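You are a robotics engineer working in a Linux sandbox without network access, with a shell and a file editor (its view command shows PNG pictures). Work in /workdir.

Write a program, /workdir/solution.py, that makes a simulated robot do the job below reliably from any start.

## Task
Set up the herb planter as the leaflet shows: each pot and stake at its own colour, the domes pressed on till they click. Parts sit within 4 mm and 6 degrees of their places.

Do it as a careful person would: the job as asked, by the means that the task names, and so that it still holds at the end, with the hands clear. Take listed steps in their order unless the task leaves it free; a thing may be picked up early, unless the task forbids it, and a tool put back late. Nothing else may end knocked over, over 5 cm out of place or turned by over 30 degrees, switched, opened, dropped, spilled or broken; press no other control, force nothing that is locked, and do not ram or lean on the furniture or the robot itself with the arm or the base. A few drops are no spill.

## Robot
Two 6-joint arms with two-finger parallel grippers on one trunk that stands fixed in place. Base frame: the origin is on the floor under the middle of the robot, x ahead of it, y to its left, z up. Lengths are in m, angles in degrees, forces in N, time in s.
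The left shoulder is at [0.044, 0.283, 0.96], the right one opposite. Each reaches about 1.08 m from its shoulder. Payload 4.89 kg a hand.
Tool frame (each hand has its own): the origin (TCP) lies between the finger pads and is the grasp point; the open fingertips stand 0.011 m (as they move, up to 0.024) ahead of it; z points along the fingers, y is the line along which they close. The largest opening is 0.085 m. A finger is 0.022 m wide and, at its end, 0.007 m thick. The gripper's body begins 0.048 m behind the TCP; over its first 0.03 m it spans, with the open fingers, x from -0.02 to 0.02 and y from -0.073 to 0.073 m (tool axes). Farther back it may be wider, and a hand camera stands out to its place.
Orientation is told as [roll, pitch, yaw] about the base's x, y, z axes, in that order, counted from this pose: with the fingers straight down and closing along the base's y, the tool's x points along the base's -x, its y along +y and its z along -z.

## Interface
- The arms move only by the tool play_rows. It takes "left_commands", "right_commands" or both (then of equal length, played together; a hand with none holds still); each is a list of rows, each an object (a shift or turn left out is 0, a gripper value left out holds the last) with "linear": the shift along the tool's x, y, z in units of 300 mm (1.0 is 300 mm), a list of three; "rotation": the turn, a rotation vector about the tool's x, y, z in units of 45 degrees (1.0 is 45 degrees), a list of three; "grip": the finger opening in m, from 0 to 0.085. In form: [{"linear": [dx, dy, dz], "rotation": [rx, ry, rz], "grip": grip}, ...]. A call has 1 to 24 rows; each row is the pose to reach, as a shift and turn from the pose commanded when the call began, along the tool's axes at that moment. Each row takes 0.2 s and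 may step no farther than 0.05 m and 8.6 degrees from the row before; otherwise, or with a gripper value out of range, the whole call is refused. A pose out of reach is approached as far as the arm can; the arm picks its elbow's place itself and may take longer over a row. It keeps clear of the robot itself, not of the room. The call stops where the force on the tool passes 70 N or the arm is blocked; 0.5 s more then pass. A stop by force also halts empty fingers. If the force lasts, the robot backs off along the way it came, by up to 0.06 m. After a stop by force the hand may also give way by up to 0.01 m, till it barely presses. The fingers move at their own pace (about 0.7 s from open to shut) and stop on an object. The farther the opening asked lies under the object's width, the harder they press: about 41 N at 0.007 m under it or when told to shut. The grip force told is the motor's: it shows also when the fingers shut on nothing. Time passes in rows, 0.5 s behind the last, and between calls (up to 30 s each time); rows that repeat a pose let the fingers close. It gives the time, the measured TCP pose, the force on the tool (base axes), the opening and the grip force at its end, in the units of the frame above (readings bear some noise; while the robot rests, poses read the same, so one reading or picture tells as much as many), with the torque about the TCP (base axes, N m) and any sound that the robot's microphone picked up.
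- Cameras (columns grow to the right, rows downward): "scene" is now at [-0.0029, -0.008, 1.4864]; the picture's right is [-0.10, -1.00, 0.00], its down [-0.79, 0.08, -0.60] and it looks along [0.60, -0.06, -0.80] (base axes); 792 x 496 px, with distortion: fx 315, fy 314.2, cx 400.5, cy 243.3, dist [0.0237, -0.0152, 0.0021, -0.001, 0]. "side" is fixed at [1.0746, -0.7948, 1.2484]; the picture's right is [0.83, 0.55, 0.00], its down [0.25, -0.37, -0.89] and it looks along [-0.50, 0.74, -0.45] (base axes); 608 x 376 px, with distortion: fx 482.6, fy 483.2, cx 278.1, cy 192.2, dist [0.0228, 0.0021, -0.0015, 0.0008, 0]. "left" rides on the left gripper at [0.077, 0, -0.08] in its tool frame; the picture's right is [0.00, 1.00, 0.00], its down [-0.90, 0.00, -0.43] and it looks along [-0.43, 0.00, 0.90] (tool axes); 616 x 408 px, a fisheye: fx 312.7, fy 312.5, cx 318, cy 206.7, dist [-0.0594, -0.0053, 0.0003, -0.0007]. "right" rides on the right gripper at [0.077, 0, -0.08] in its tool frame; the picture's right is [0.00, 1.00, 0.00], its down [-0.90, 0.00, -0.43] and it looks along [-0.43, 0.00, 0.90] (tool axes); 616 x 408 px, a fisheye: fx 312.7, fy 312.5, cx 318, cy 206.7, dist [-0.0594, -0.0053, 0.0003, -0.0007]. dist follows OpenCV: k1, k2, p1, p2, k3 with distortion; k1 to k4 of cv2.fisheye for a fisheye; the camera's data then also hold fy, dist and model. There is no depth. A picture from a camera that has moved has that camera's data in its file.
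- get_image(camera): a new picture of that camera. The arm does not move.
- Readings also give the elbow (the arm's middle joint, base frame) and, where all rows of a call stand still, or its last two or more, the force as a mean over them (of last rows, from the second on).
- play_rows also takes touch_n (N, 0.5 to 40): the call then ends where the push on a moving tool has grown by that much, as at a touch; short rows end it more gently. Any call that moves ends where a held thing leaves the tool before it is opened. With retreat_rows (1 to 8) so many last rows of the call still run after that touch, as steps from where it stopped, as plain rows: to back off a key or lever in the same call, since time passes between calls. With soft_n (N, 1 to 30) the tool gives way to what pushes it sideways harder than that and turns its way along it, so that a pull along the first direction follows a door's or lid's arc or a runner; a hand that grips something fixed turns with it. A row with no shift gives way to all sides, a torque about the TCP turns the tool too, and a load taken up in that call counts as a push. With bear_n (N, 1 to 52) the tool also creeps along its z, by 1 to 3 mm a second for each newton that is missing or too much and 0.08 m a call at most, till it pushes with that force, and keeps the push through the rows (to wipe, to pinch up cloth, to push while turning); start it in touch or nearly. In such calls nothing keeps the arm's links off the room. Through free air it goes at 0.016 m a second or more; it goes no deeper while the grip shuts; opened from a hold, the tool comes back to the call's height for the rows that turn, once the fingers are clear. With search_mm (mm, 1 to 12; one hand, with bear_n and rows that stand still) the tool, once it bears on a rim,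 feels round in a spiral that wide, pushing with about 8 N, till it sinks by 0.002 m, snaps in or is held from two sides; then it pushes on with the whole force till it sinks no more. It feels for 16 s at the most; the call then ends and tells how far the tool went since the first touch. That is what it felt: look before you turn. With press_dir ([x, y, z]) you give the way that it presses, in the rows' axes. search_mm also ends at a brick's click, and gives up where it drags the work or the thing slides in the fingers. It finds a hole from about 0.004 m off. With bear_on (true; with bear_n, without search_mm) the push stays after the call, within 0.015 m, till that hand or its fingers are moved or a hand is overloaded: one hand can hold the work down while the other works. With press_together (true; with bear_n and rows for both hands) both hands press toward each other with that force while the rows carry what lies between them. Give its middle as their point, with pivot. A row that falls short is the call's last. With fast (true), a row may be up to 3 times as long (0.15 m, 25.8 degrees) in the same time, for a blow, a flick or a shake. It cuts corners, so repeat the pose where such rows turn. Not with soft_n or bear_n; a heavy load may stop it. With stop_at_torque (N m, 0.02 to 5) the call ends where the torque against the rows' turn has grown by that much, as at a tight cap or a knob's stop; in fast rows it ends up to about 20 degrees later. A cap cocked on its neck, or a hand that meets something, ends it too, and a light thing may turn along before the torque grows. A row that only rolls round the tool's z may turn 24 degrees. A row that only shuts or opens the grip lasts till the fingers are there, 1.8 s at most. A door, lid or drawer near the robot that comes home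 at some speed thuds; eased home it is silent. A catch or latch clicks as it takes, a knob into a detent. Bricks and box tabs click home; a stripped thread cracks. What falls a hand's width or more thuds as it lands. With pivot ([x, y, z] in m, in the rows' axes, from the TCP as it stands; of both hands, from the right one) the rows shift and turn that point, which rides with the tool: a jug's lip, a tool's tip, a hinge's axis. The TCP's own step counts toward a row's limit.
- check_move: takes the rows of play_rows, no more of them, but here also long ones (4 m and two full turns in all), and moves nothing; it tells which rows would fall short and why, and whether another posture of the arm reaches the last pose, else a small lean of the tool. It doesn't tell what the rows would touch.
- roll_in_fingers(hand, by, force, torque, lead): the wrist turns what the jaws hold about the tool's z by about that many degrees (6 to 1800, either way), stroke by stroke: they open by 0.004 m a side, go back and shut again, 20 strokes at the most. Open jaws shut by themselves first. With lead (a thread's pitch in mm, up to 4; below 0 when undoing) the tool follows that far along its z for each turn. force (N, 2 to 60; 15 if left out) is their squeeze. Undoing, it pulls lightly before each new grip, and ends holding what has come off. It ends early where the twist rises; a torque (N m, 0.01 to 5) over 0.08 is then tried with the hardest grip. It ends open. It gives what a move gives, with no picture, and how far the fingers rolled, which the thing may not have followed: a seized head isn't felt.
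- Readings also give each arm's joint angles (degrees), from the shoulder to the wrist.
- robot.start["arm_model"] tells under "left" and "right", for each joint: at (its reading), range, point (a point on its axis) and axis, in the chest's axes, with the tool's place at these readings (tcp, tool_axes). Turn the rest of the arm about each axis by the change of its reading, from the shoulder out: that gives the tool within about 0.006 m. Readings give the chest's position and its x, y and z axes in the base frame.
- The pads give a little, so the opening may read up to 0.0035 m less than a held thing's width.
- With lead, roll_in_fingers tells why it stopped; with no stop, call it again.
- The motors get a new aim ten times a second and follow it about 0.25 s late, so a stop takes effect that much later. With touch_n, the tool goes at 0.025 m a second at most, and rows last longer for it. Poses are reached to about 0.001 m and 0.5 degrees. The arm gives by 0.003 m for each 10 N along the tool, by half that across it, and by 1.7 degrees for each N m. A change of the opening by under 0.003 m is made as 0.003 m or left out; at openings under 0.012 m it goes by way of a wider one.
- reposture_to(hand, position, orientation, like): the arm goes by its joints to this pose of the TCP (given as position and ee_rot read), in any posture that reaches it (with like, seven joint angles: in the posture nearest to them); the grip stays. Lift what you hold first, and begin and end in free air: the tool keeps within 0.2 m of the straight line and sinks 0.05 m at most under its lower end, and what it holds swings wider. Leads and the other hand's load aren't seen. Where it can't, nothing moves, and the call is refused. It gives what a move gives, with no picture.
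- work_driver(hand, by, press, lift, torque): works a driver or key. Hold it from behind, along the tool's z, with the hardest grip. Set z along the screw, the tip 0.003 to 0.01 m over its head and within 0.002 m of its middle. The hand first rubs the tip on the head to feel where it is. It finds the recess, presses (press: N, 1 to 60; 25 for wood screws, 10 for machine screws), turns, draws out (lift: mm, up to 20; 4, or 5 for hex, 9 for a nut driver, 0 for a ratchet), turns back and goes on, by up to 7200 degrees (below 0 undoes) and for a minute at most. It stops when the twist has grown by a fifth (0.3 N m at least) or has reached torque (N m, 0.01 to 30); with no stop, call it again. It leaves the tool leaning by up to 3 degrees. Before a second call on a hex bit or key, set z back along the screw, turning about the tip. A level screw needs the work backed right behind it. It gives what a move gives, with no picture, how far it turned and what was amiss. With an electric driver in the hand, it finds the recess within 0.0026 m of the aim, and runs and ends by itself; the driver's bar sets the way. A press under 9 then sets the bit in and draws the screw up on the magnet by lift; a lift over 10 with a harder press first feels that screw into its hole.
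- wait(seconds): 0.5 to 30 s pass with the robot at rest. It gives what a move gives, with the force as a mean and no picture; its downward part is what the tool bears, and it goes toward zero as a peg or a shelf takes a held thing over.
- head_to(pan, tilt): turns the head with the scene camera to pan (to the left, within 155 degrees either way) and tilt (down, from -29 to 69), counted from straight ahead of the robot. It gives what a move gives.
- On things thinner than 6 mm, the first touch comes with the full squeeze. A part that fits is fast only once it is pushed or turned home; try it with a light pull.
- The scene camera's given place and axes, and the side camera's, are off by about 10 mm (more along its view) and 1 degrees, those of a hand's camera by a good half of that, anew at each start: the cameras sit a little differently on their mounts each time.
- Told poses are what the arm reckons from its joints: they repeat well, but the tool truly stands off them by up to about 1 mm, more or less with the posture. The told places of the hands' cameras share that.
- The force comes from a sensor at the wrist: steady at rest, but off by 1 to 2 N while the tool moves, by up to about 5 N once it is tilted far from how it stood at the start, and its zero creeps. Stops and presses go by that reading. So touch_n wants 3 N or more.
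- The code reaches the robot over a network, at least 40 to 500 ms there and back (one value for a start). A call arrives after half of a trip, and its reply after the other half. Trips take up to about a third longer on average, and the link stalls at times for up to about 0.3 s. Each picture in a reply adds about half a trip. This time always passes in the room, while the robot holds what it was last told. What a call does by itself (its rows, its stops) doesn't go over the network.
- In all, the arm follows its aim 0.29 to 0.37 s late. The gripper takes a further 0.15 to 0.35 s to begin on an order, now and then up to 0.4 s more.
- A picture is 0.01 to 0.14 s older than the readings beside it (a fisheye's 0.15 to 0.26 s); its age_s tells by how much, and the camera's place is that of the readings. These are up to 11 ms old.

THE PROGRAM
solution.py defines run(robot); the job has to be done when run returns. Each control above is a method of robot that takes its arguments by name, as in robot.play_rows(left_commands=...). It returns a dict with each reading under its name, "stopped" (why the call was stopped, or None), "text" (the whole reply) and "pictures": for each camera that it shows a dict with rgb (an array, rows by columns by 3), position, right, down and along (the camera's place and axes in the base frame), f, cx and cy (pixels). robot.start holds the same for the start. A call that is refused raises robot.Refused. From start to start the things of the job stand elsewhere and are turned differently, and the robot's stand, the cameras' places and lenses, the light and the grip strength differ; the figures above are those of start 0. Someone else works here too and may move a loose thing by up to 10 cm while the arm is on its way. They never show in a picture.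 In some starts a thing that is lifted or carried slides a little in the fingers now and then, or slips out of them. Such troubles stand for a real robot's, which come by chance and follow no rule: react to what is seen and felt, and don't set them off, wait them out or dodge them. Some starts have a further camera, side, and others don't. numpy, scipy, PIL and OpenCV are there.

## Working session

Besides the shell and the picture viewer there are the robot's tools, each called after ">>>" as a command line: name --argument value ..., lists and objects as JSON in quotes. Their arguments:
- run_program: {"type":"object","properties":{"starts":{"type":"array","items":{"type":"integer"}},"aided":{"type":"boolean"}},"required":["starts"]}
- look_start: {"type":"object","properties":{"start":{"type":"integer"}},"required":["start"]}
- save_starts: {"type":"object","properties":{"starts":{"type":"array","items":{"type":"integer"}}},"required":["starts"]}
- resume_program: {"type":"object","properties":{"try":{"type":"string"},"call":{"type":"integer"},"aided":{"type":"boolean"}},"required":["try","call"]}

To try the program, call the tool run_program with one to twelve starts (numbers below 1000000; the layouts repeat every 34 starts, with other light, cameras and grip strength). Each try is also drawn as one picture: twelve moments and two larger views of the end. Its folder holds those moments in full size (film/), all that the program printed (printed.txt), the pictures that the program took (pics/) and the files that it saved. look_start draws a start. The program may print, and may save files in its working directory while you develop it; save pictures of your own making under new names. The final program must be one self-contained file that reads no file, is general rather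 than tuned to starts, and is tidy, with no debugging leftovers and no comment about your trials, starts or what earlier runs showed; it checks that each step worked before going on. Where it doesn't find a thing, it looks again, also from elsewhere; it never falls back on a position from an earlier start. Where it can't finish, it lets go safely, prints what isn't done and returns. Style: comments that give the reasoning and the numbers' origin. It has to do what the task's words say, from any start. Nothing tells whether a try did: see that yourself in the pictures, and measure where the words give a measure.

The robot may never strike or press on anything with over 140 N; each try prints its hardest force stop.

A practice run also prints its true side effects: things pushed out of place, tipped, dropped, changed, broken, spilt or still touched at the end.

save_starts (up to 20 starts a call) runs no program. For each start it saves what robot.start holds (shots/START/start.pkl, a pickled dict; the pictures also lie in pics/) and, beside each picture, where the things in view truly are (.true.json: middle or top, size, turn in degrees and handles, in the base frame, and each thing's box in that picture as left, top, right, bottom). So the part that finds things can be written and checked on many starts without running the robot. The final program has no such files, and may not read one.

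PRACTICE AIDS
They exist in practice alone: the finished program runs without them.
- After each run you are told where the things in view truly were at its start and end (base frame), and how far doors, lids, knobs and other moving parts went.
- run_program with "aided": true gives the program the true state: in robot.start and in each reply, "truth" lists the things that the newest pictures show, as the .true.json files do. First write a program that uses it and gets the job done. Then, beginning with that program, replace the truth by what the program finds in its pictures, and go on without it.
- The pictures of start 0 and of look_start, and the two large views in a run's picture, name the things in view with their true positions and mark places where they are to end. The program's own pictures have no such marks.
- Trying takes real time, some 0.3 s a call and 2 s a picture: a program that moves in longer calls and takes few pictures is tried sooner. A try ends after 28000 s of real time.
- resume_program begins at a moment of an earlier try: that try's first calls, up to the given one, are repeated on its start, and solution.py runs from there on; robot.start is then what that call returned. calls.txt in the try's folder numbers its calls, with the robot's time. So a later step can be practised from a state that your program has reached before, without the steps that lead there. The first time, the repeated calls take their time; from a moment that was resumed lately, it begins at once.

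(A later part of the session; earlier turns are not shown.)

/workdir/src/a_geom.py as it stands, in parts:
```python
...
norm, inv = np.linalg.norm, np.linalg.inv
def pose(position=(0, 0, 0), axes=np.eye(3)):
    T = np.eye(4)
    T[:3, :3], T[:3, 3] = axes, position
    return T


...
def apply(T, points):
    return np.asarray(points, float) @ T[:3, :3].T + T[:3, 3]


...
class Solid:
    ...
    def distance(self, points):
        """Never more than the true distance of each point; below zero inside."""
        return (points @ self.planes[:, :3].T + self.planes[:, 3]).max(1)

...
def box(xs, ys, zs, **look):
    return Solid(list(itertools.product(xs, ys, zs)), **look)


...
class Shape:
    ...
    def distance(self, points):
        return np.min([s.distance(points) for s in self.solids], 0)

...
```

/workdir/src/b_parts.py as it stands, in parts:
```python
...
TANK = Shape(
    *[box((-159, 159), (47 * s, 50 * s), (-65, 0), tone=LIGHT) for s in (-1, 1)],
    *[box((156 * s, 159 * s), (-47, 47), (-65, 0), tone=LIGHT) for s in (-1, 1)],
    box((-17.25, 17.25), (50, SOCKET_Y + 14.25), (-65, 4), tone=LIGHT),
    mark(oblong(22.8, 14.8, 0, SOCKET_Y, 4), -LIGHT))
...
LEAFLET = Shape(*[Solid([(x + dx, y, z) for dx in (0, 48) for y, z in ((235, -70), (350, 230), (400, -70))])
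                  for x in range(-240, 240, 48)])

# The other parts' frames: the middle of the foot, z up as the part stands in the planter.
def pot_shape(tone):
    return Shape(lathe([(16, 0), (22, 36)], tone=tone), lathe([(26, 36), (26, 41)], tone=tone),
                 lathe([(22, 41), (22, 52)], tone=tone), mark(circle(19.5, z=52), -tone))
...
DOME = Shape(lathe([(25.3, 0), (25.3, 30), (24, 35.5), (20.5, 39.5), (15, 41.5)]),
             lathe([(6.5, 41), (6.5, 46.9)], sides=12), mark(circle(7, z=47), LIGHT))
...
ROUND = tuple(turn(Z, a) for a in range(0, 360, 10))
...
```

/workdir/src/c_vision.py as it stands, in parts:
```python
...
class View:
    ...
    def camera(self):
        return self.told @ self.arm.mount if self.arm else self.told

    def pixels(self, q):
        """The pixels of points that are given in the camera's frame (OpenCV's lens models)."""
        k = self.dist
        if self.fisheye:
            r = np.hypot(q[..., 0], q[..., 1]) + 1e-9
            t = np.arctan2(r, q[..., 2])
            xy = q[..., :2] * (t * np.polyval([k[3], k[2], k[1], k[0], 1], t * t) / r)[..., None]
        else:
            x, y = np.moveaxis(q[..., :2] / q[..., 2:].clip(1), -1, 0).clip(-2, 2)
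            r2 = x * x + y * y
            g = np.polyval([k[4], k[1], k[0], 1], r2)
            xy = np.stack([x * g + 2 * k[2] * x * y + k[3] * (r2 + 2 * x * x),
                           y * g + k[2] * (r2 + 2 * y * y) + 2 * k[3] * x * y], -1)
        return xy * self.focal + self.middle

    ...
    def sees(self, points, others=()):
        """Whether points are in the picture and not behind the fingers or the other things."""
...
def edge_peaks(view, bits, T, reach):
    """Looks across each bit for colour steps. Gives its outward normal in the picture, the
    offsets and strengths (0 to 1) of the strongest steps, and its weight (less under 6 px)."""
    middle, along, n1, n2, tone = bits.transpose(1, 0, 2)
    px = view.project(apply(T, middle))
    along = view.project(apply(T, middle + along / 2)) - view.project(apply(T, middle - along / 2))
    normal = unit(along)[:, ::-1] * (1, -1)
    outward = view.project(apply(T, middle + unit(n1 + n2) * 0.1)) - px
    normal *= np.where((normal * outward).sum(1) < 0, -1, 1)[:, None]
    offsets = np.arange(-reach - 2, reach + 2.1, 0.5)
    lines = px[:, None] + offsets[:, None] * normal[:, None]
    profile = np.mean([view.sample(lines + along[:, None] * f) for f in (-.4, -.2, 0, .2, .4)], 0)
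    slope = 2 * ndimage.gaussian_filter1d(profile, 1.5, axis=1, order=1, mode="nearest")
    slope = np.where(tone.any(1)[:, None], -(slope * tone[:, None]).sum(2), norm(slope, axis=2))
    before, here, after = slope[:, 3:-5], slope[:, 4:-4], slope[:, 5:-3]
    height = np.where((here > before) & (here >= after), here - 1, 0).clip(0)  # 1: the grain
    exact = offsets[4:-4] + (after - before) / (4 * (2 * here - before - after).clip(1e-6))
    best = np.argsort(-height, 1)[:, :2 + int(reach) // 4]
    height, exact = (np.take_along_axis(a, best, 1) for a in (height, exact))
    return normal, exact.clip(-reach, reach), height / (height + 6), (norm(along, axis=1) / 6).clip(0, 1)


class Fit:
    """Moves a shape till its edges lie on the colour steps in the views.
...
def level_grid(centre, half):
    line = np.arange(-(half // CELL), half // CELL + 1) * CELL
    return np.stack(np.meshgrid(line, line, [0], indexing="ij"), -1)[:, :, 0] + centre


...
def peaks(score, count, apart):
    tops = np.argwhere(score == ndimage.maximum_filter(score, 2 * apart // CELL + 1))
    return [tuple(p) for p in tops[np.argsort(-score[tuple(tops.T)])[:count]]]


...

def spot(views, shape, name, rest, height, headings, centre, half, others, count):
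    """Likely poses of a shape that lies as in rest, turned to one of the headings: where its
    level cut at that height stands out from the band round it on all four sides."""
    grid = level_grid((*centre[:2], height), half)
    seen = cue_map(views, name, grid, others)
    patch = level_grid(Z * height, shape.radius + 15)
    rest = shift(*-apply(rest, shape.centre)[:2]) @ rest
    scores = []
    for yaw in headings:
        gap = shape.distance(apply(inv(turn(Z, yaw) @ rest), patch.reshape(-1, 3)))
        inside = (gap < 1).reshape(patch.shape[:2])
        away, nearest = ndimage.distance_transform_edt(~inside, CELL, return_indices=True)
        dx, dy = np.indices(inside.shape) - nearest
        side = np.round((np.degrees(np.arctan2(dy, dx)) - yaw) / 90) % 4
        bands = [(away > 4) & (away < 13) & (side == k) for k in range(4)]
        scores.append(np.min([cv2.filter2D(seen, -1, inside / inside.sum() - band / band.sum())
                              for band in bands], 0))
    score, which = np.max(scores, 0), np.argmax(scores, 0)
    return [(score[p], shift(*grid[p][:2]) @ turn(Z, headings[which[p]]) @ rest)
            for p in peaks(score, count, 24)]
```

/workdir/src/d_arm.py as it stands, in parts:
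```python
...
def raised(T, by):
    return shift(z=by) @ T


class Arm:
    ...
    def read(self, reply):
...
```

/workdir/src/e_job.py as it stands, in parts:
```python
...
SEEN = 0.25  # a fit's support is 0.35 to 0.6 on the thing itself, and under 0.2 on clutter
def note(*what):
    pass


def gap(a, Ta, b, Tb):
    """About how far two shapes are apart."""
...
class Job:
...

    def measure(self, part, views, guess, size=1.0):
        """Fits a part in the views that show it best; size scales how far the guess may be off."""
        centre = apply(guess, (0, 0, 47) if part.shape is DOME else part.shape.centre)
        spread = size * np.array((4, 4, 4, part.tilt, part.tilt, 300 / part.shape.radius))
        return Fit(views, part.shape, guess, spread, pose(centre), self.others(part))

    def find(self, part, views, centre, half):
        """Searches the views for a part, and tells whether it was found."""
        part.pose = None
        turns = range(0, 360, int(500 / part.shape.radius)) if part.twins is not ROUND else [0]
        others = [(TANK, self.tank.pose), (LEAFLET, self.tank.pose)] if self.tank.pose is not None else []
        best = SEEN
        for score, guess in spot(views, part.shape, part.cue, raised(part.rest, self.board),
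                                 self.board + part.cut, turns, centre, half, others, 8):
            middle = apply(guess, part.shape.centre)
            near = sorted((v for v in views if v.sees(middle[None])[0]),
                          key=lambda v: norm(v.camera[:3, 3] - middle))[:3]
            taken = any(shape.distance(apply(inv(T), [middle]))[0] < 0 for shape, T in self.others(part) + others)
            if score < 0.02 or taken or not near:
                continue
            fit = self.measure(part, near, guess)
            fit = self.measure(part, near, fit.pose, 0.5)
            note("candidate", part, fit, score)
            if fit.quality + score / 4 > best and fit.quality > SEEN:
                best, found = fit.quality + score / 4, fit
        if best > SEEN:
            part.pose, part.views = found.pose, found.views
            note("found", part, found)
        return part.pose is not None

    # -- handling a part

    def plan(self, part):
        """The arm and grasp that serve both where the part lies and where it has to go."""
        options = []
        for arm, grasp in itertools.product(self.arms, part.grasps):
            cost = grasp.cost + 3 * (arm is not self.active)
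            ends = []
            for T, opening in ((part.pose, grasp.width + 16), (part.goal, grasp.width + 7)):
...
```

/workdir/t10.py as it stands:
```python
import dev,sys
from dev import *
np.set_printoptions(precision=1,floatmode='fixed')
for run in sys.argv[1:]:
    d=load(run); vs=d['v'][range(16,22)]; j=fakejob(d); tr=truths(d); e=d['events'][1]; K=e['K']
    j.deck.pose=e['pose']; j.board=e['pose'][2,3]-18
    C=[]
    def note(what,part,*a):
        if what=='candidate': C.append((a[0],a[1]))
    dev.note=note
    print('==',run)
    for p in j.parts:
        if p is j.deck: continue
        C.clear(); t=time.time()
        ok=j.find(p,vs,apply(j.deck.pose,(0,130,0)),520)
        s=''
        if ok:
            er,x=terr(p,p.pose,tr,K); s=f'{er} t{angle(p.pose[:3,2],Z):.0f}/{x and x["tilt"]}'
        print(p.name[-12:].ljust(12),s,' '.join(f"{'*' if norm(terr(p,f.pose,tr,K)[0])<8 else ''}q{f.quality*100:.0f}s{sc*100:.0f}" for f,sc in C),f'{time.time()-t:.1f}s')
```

View /workdir/v/a.png

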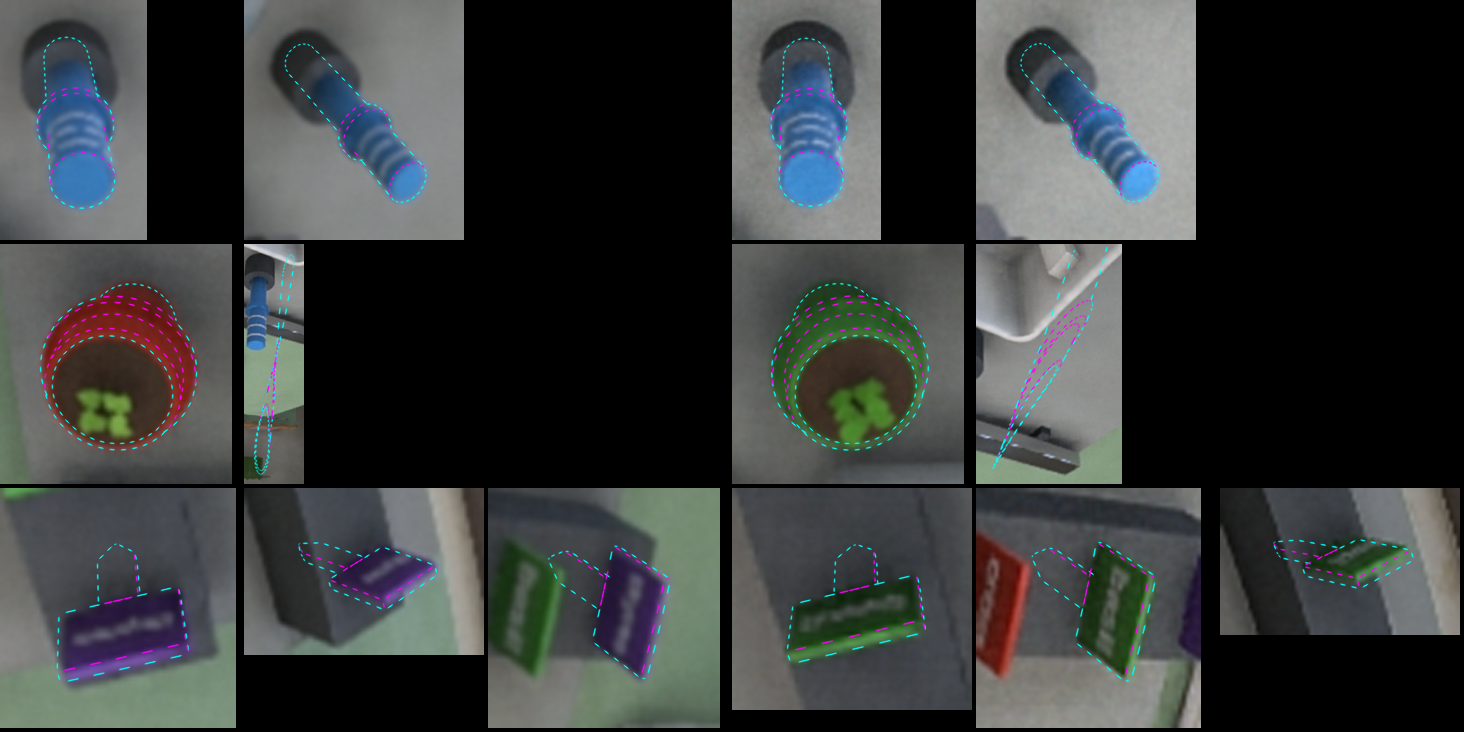

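```bash
cd /workdir && python3 - <<'EOF'
def sub(p,a,b,n=1):
    s=open(p).read(); assert s.count(a)>=1,(p,a); open(p,'w').write(s.replace(a,b))
p='src/c_vision.py'
sub(p,"t = np.arctan2(r, q[..., 2])","t = np.arctan2(r, q[..., 2]).clip(0, 1.4)  # farther out the lens model folds back")
sub(p,'''    before, here, after = slope''','''    slope *= 150 / (profile.mean((1, 2)) + 30)[:, None]  # steps count alike in light and shade
    before, here, after = slope''')
sub(p,'''def spot(views, shape, name, rest, height, headings, centre, half, others, count):
    """Likely poses of a shape that lies as in rest, turned to one of the headings: where its
    level cut at that height stands out from the band round it on all four sides."""
    grid = level_grid((*centre[:2], height), half)
''','''def spot(views, shape, name, rest, height, headings, centre, half, others):
    """Likely poses of a shape that lies as in rest, turned to one of the headings: where its
    level cut at that height stands out from the band round it on all four sides."""
    grid = level_grid((*centre[:2], height), half)
''')
sub(p,"for p in peaks(score, count, 24)]","for p in peaks(score, 100, 18) if score[p] > 0.04]")
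p='src/b_parts.py'
sub(p,'''

# The other parts' frames''','''
# The parts lie on the kit's board or close beside it; this box has 100 mm to spare.
AREA = box((-435, 530), (-290, 300), (-90, 100))
# Upright stakes and the gauge stand in holders, which hide their lowest 30 mm.
HOLDER = Shape(box((-13, 13), (-13, 13), (-1, 29.5)))


# The other parts' frames''')
p='src/e_job.py'
s=open(p).read()
a=s.index('    def measure('); b=s.index('    # -- handling a part')
s=s[:a]+'''    def measure(self, part, views, guess, size=1.0):
        """Fits a part in the views that show it best; size scales how far the guess may be off."""
        centre = apply(guess, (0, 0, 47) if part.shape is DOME else part.shape.centre)
        spread = size * np.array((6, 6, 4, part.tilt, part.tilt, 300 / part.shape.radius))
        holder = [(HOLDER, guess)] if part.cut > 40 and part.shape is not DOME and part.base else []
        return Fit(views, part.shape, guess, spread, pose(centre), self.others(part) + holder)

    def find(self, part, views, centre, half):
        """Searches the views for a part, and tells whether it was found."""
        part.pose = None
        turns = range(0, 360, int(500 / part.shape.radius)) if part.twins is not ROUND else [0]
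        kit = self.tank.pose
        others = [(TANK, kit), (LEAFLET, kit)] if kit is not None else []
        fits = []
        for score, guess in spot(views, part.shape, part.cue, raised(part.rest, self.board),
                                 self.board + part.cut, turns, centre, half, others):
            middle = apply(guess, part.shape.centre)
            near = sorted((v for v in views if v.sees(middle[None], others)[0]),
                          key=lambda v: norm(v.camera[:3, 3] - middle))[:3]
            if (not near or kit is not None and AREA.distance(apply(inv(kit), [middle]))[0] > 0
                    or any(gap(part.shape, guess, *other) < -6 for other in self.others(part) + others)):
                continue
            fit = self.measure(part, near, guess)
            fit = self.measure(part, near, fit.pose, 0.4)
            note("candidate", part, fit, score)
            fits.append((fit.quality + score / 4, fit))
            if len(fits) == 8:
                break
        fits = [f for f in fits if f[1].quality > SEEN]
        if fits:
            found = max(fits, key=lambda f: f[0])[1]
            part.pose, part.views = found.pose, found.views
            note("found", part, found)
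        return part.pose is not None

'''+s[b:]
open(p,'w').write(s)
EOF
(python3 t10.py 015_start2 016_start0 016_start11 > v/o1.txt 2>&1 &  python3 t10.py 016_start29 016_start31 > v/o2.txt 2>&1; wait); cat v/o1.txt v/o2.txt
```

```text
== 015_start2
tank         [0.0 0.0 0.0] t0/None *q2s24 *q46s22 *q16s22 *q1s21 *q5s19 *q4s17 *q17s16 *q24s16 11.5s
green pot    [0.1 0.3 0.8] t1/0 *q39s37 q24s22 q3s6 q7s5 1.6s
yellow pot   [0.1 0.6 0.8] t3/0 *q62s42 q32s36 q9s18 1.2s
purple pot   [-0.3  0.7  0.4] t1/0 *q51s31 q14s30 q8s11 1.1s
red pot      [0.2 0.7 0.9] t2/0 *q50s45 q7s11 1.0s
he green pot [ 0.5  0.4 -0.1] t0/0 *q34s41 *q43s41 *q42s40 q13s37 *q35s36 q21s30 q19s29 q13s24 1.6s
e yellow pot [0.2 0.3 0.0] t0/0 *q34s41 *q0s41 *q42s40 q13s37 *q35s36 q21s30 q19s29 q13s24 1.5s
e purple pot [0.9 0.7 0.0] t0/0 *q34s41 *q0s41 *q0s40 q13s37 *q35s36 q21s30 q19s29 q13s24 1.5s
 the red pot [0.8 0.5 0.5] t1/0 *q15s41 *q0s41 *q0s40 q13s37 *q35s36 q21s30 q19s29 q13s24 1.5s
green stake  [0.1 0.2 0.4] t0/0 q33s59 q10s57 q10s47 *q53s39 q8s38 q6s15 q6s6 2.3s
yellow stake [ 0.3  0.4 -0.1] t0/0 *q65s84 q12s69 q19s68 q21s67 q25s65 q6s60 q9s28 q23s25 2.3s
purple stake [-0.7  0.3  1.3] t0/0 q10s64 *q54s62 q9s62 q16s61 q12s58 q7s4 q3s4 2.1s
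red stake    [0.1 0.2 0.6] t0/0 q9s63 q12s63 *q66s58 q12s58 q16s54 q8s53 q2s23 q20s21 2.4s
gauge        [-0.5 -0.5  0.7] t0/0 *q63s44 q2s24 q2s20 q2s20 q1s15 q7s9 q8s9 q7s9 1.8s
mast          q15s34 q0s28 q0s22 q16s21 q17s19 q13s18 q6s18 q22s18 4.4s
lamp         [ 0.4  0.4 -0.4] t1/0 *q65s85 q36s32 q24s31 q2s10 q2s10 q1s8 7.2s
== 016_start0
tank         [0.0 0.0 0.0] t0/None *q8s28 *q20s26 *q4s25 *q4s24 *q5s24 *q41s20 *q6s20 *q6s19 11.5s
green pot    [-1.6  0.0  1.5] t1/0 *q46s39 q25s23 q4s7 q8s6 1.6s
yellow pot   [-0.4  0.7 -0.2] t3/0 *q68s43 q43s36 q9s17 1.1s
purple pot   [-0.2  0.3  0.5] t1/0 *q58s33 q15s28 q8s11 1.1s
red pot      [-0.3  0.0  0.5] t2/0 *q54s42 q3s10 1.0s
he green pot [0.0 0.1 0.4] t0/0 q18s37 q14s30 q26s29 *q45s22 *q46s21 q35s21 q13s20 *q37s20 1.5s
e yellow pot [-0.1  0.9 -1.3] t1/0 q18s37 q14s30 q26s29 *q45s22 *q0s21 q35s21 q13s20 *q37s20 1.6s
e purple pot [0.1 0.1 0.4] t2/0 q18s37 q14s30 q26s29 *q0s22 *q0s21 q35s21 q13s20 *q37s20 1.5s
 the red pot [-0.7  0.6  0.4] t2/0 q18s37 q14s30 q26s29 *q0s22 *q0s21 q35s21 q13s20 *q43s20 1.3s
green stake  [-1.2  0.1 -0.1] t0/0 q25s62 q7s59 q9s57 q5s45 *q59s41 q11s14 2.1s
yellow stake [-1.0  0.2 -0.4] t0/0 *q72s83 q19s75 q11s70 q24s68 q31s66 q5s21 q5s21 q11s10 2.3s
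purple stake [-1.5 -0.5  0.6] t0/0 q8s65 q10s63 *q60s55 q13s50 q22s49 q9s5 2.1s
red stake    [-1.2  0.1  0.0] t0/0 q4s63 q10s62 q12s61 q16s60 q27s58 q19s56 *q73s55 q9s49 2.1s
gauge         q3s43 q15s30 q8s30 q14s30 q13s30 q15s30 q2s18 q7s18 1.4s
mast         [ 1.3  0.3 -2.1] t90/90 q33s44 q0s26 q19s25 *q72s25 q0s23 q19s20 q0s20 q22s18 4.3s
lamp         [-1.3 -0.2 -0.3] t1/0 *q62s86 q29s32 q37s31 q3s10 q2s10 q2s8 6.8s
== 016_start11
tank         [0.0 0.0 0.0] t0/None *q18s28 *q4s23 *q44s22 *q3s22 *q19s22 *q7s21 *q5s20 *q4s20 10.7s
green pot    [ 0.1  0.3 -0.3] t2/0 *q51s49 q2s9 q4s8 q4s8 q3s8 q4s8 q3s8 q7s8 2.1s
yellow pot   [ 0.2  0.2 -0.7] t1/0 *q74s49 q43s42 q8s11 q2s11 q2s11 q2s11 q8s11 q1s11 1.9s
purple pot   [-0.6  0.3  0.6] t0/0 *q61s34 q27s32 q2s16 1.0s
red pot      [-1.7  0.5  2.0] t2/0 *q64s41 q1s11 q1s11 q5s11 q5s11 q8s11 q1s11 q2s11 2.2s
he green pot [ 1.3  1.6 -1.0] t4/0 *q37s42 q19s39 q12s36 *q35s33 q24s32 q21s32 q24s31 *q37s31 1.5s
e yellow pot [ 1.7  0.8 -0.5] t4/0 *q33s42 q19s39 q12s36 *q35s33 q24s32 q21s32 q22s31 *q37s31 1.4s
e purple pot [-0.3  0.6 -3.8] t1/0 *q33s42 q19s39 q12s36 *q35s33 q24s32 q21s32 q22s31 *q41s31 1.6s
 the red pot [ 2.4  2.1 -5.2] t2/0 *q33s42 q19s39 q12s36 *q35s33 q24s32 q21s32 q22s31 *q0s31 1.6s
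green stake  [-1.0 -0.5  0.3] t0/0 q24s69 q32s67 q3s66 q1s61 *q45s61 q4s60 q3s29 q0s15 2.0s
yellow stake [-0.2  0.0 -1.5] t0/0 *q70s77 q17s72 q26s72 q10s70 q15s69 q30s68 q14s68 q9s45 1.9s
purple stake [-1.1 -0.8  0.5] t0/0 q6s76 q22s70 q26s67 *q42s53 q3s6 1.6s
red stake    [ 0.3  1.2 -1.8] t0/0 *q51s81 q20s73 q14s57 q13s55 q16s22 q9s17 q4s5 q5s5 2.0s
gauge        [ 0.3  1.1 -2.5] t0/0 q10s38 q6s36 q8s26 q8s26 *q55s25 q4s22 q4s20 q4s20 1.6s
mast         [-247.7 -263.2    0.6] t90/90 q15s39 q2s35 q12s32 q15s31 q12s27 q0s26 q75s24 *q62s23 4.3s
lamp         [-0.8  0.9 -2.5] t1/0 *q56s90 q19s29 q29s28 q2s9 q2s8 q0s7 q0s7 q2s5 7.0s
== 016_start29
tank         [0.0 0.0 0.0] t0/None *q45s22 *q7s20 *q7s19 *q7s17 *q6s16 *q25s16 *q15s16 *q6s15 12.4s
green pot    [-0.5 -0.3  1.9] t2/0 *q49s34 q25s20 q4s8 q7s7 1.4s
yellow pot   [-0.2  0.3  0.8] t4/0 *q66s43 q41s38 q10s18 q7s4 q5s4 q2s4 q49s4 q47s4 2.6s
purple pot   [-0.0  0.8  0.6] t1/0 *q57s33 q23s28 q8s12 1.5s
red pot      [-0.0  0.7  0.7] t3/0 *q55s33 q2s11 q3s11 1.4s
he green pot [ 0.0 -0.5  0.5] t2/0 q15s31 q33s27 q25s26 *q47s25 q28s24 q15s24 q13s23 *q45s23 1.4s
e yellow pot [0.8 0.4 0.3] t0/0 q15s31 q33s27 q25s26 *q0s25 q28s24 q15s24 q13s23 *q45s23 1.6s
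e purple pot [-270.1  -75.8   -0.1] t3/0 q15s31 q33s27 q25s26 *q0s25 q28s24 q15s24 q13s23 *q0s23 1.2s
 the red pot [-271.6  -73.8    0.7] t6/0 q15s31 q33s27 q25s26 *q0s25 q28s24 q15s24 q13s23 *q0s23 1.3s
green stake  [ 0.4 -0.2  0.4] t0/0 q20s61 q11s54 q3s51 *q64s47 q9s39 q10s15 2.3s
yellow stake [ 0.5 -0.1  0.2] t0/0 *q75s84 q9s73 q19s69 q5s65 q8s36 q6s16 q14s7 2.2s
purple stake [-0.5 -0.0  1.0] t0/0 q10s65 q10s61 q9s60 q10s59 *q62s57 q33s57 q6s6 2.1s
red stake    [ 0.4 -0.2  0.4] t0/0 q7s67 q10s66 q10s58 q4s58 *q76s56 q19s50 q3s24 2.0s
gauge         q10s49 q1s19 q2s19 q2s14 q4s14 q4s9 q7s9 q7s9 1.8s
mast         [-678.2 -319.8    0.0] t90/90 q33s36 q11s30 q0s27 q14s23 q21s20 q7s19 q19s18 q5s18 4.0s
lamp         [ 0.1  0.8 -0.1] t1/0 *q69s82 q49s71 q35s32 q37s28 q2s9 q3s9 6.7s
== 016_start31
tank         [0.0 0.0 0.0] t0/None *q8s21 *q7s19 *q9s19 *q9s19 *q43s19 *q9s19 *q10s18 *q6s18 10.3s
green pot    [ 0.2  0.3 -0.3] t2/0 *q64s54 q1s12 q37s11 q3s9 q2s9 q7s9 q2s9 q7s9 2.0s
yellow pot   [ 0.8  0.5 -1.0] t2/0 *q80s46 q48s36 q10s12 q2s12 q6s12 q3s12 q2s12 q2s12 1.7s
purple pot   [ 0.4 -0.3 -0.7] t2/0 q19s34 *q72s28 q5s16 1.0s
red pot      [-0.5  0.7  1.1] t2/0 *q69s37 q4s13 q6s13 q4s13 q1s13 q0s13 q0s13 q4s13 2.2s
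he green pot [ 1.0 -0.2  1.1] t0/0 q20s45 q45s35 *q59s35 q16s34 *q42s34 q31s29 q27s28 q27s26 1.3s
e yellow pot [123.0 -31.2  14.8] t6/0 q20s45 q45s35 *q0s35 q16s34 *q42s34 q31s29 q27s28 q27s26 1.3s
e purple pot [ 1.5 -0.3  0.2] t4/0 q20s45 q25s35 *q0s35 q16s34 *q42s34 q31s29 q27s28 q27s26 1.5s
 the red pot [ 0.4  0.1 -0.8] t1/0 q20s45 q25s35 *q0s35 q16s34 *q54s34 q31s29 q27s28 q27s26 1.4s
green stake  [ 0.1  0.3 -0.9] t0/0 q21s65 q32s63 q10s58 q18s55 *q47s53 q13s53 q1s35 q6s29 2.0s
yellow stake [ 0.2  0.3 -0.8] t0/0 *q75s82 q21s71 q19s71 q24s68 q41s67 q6s65 q15s65 q9s43 2.1s
purple stake [-0.3 -0.6  0.2] t0/0 q22s75 q17s73 q12s66 q2s62 q15s61 *q49s47 q6s6 q2s6 2.1s
red stake    [ 0.1  0.5 -0.8] t0/0 *q59s79 q13s64 q11s64 q37s57 q28s52 q24s52 q13s29 q2s17 2.0s
gauge        [ 0.5  0.3 -1.2] t0/0 *q55s34 q4s26 q5s26 q6s23 q6s22 q6s22 q6s22 q5s22 1.8s
mast         [ 0.2 -0.1 -0.7] t90/90 q21s36 *q72s34 q0s27 q0s24 q15s22 q26s22 q22s21 q13s20 4.3s
lamp         [-0.1  0.7 -1.8] t1/0 *q58s82 q28s32 q32s31 q1s11 q2s10 q1s8 q2s8 q1s8 7.5s
```

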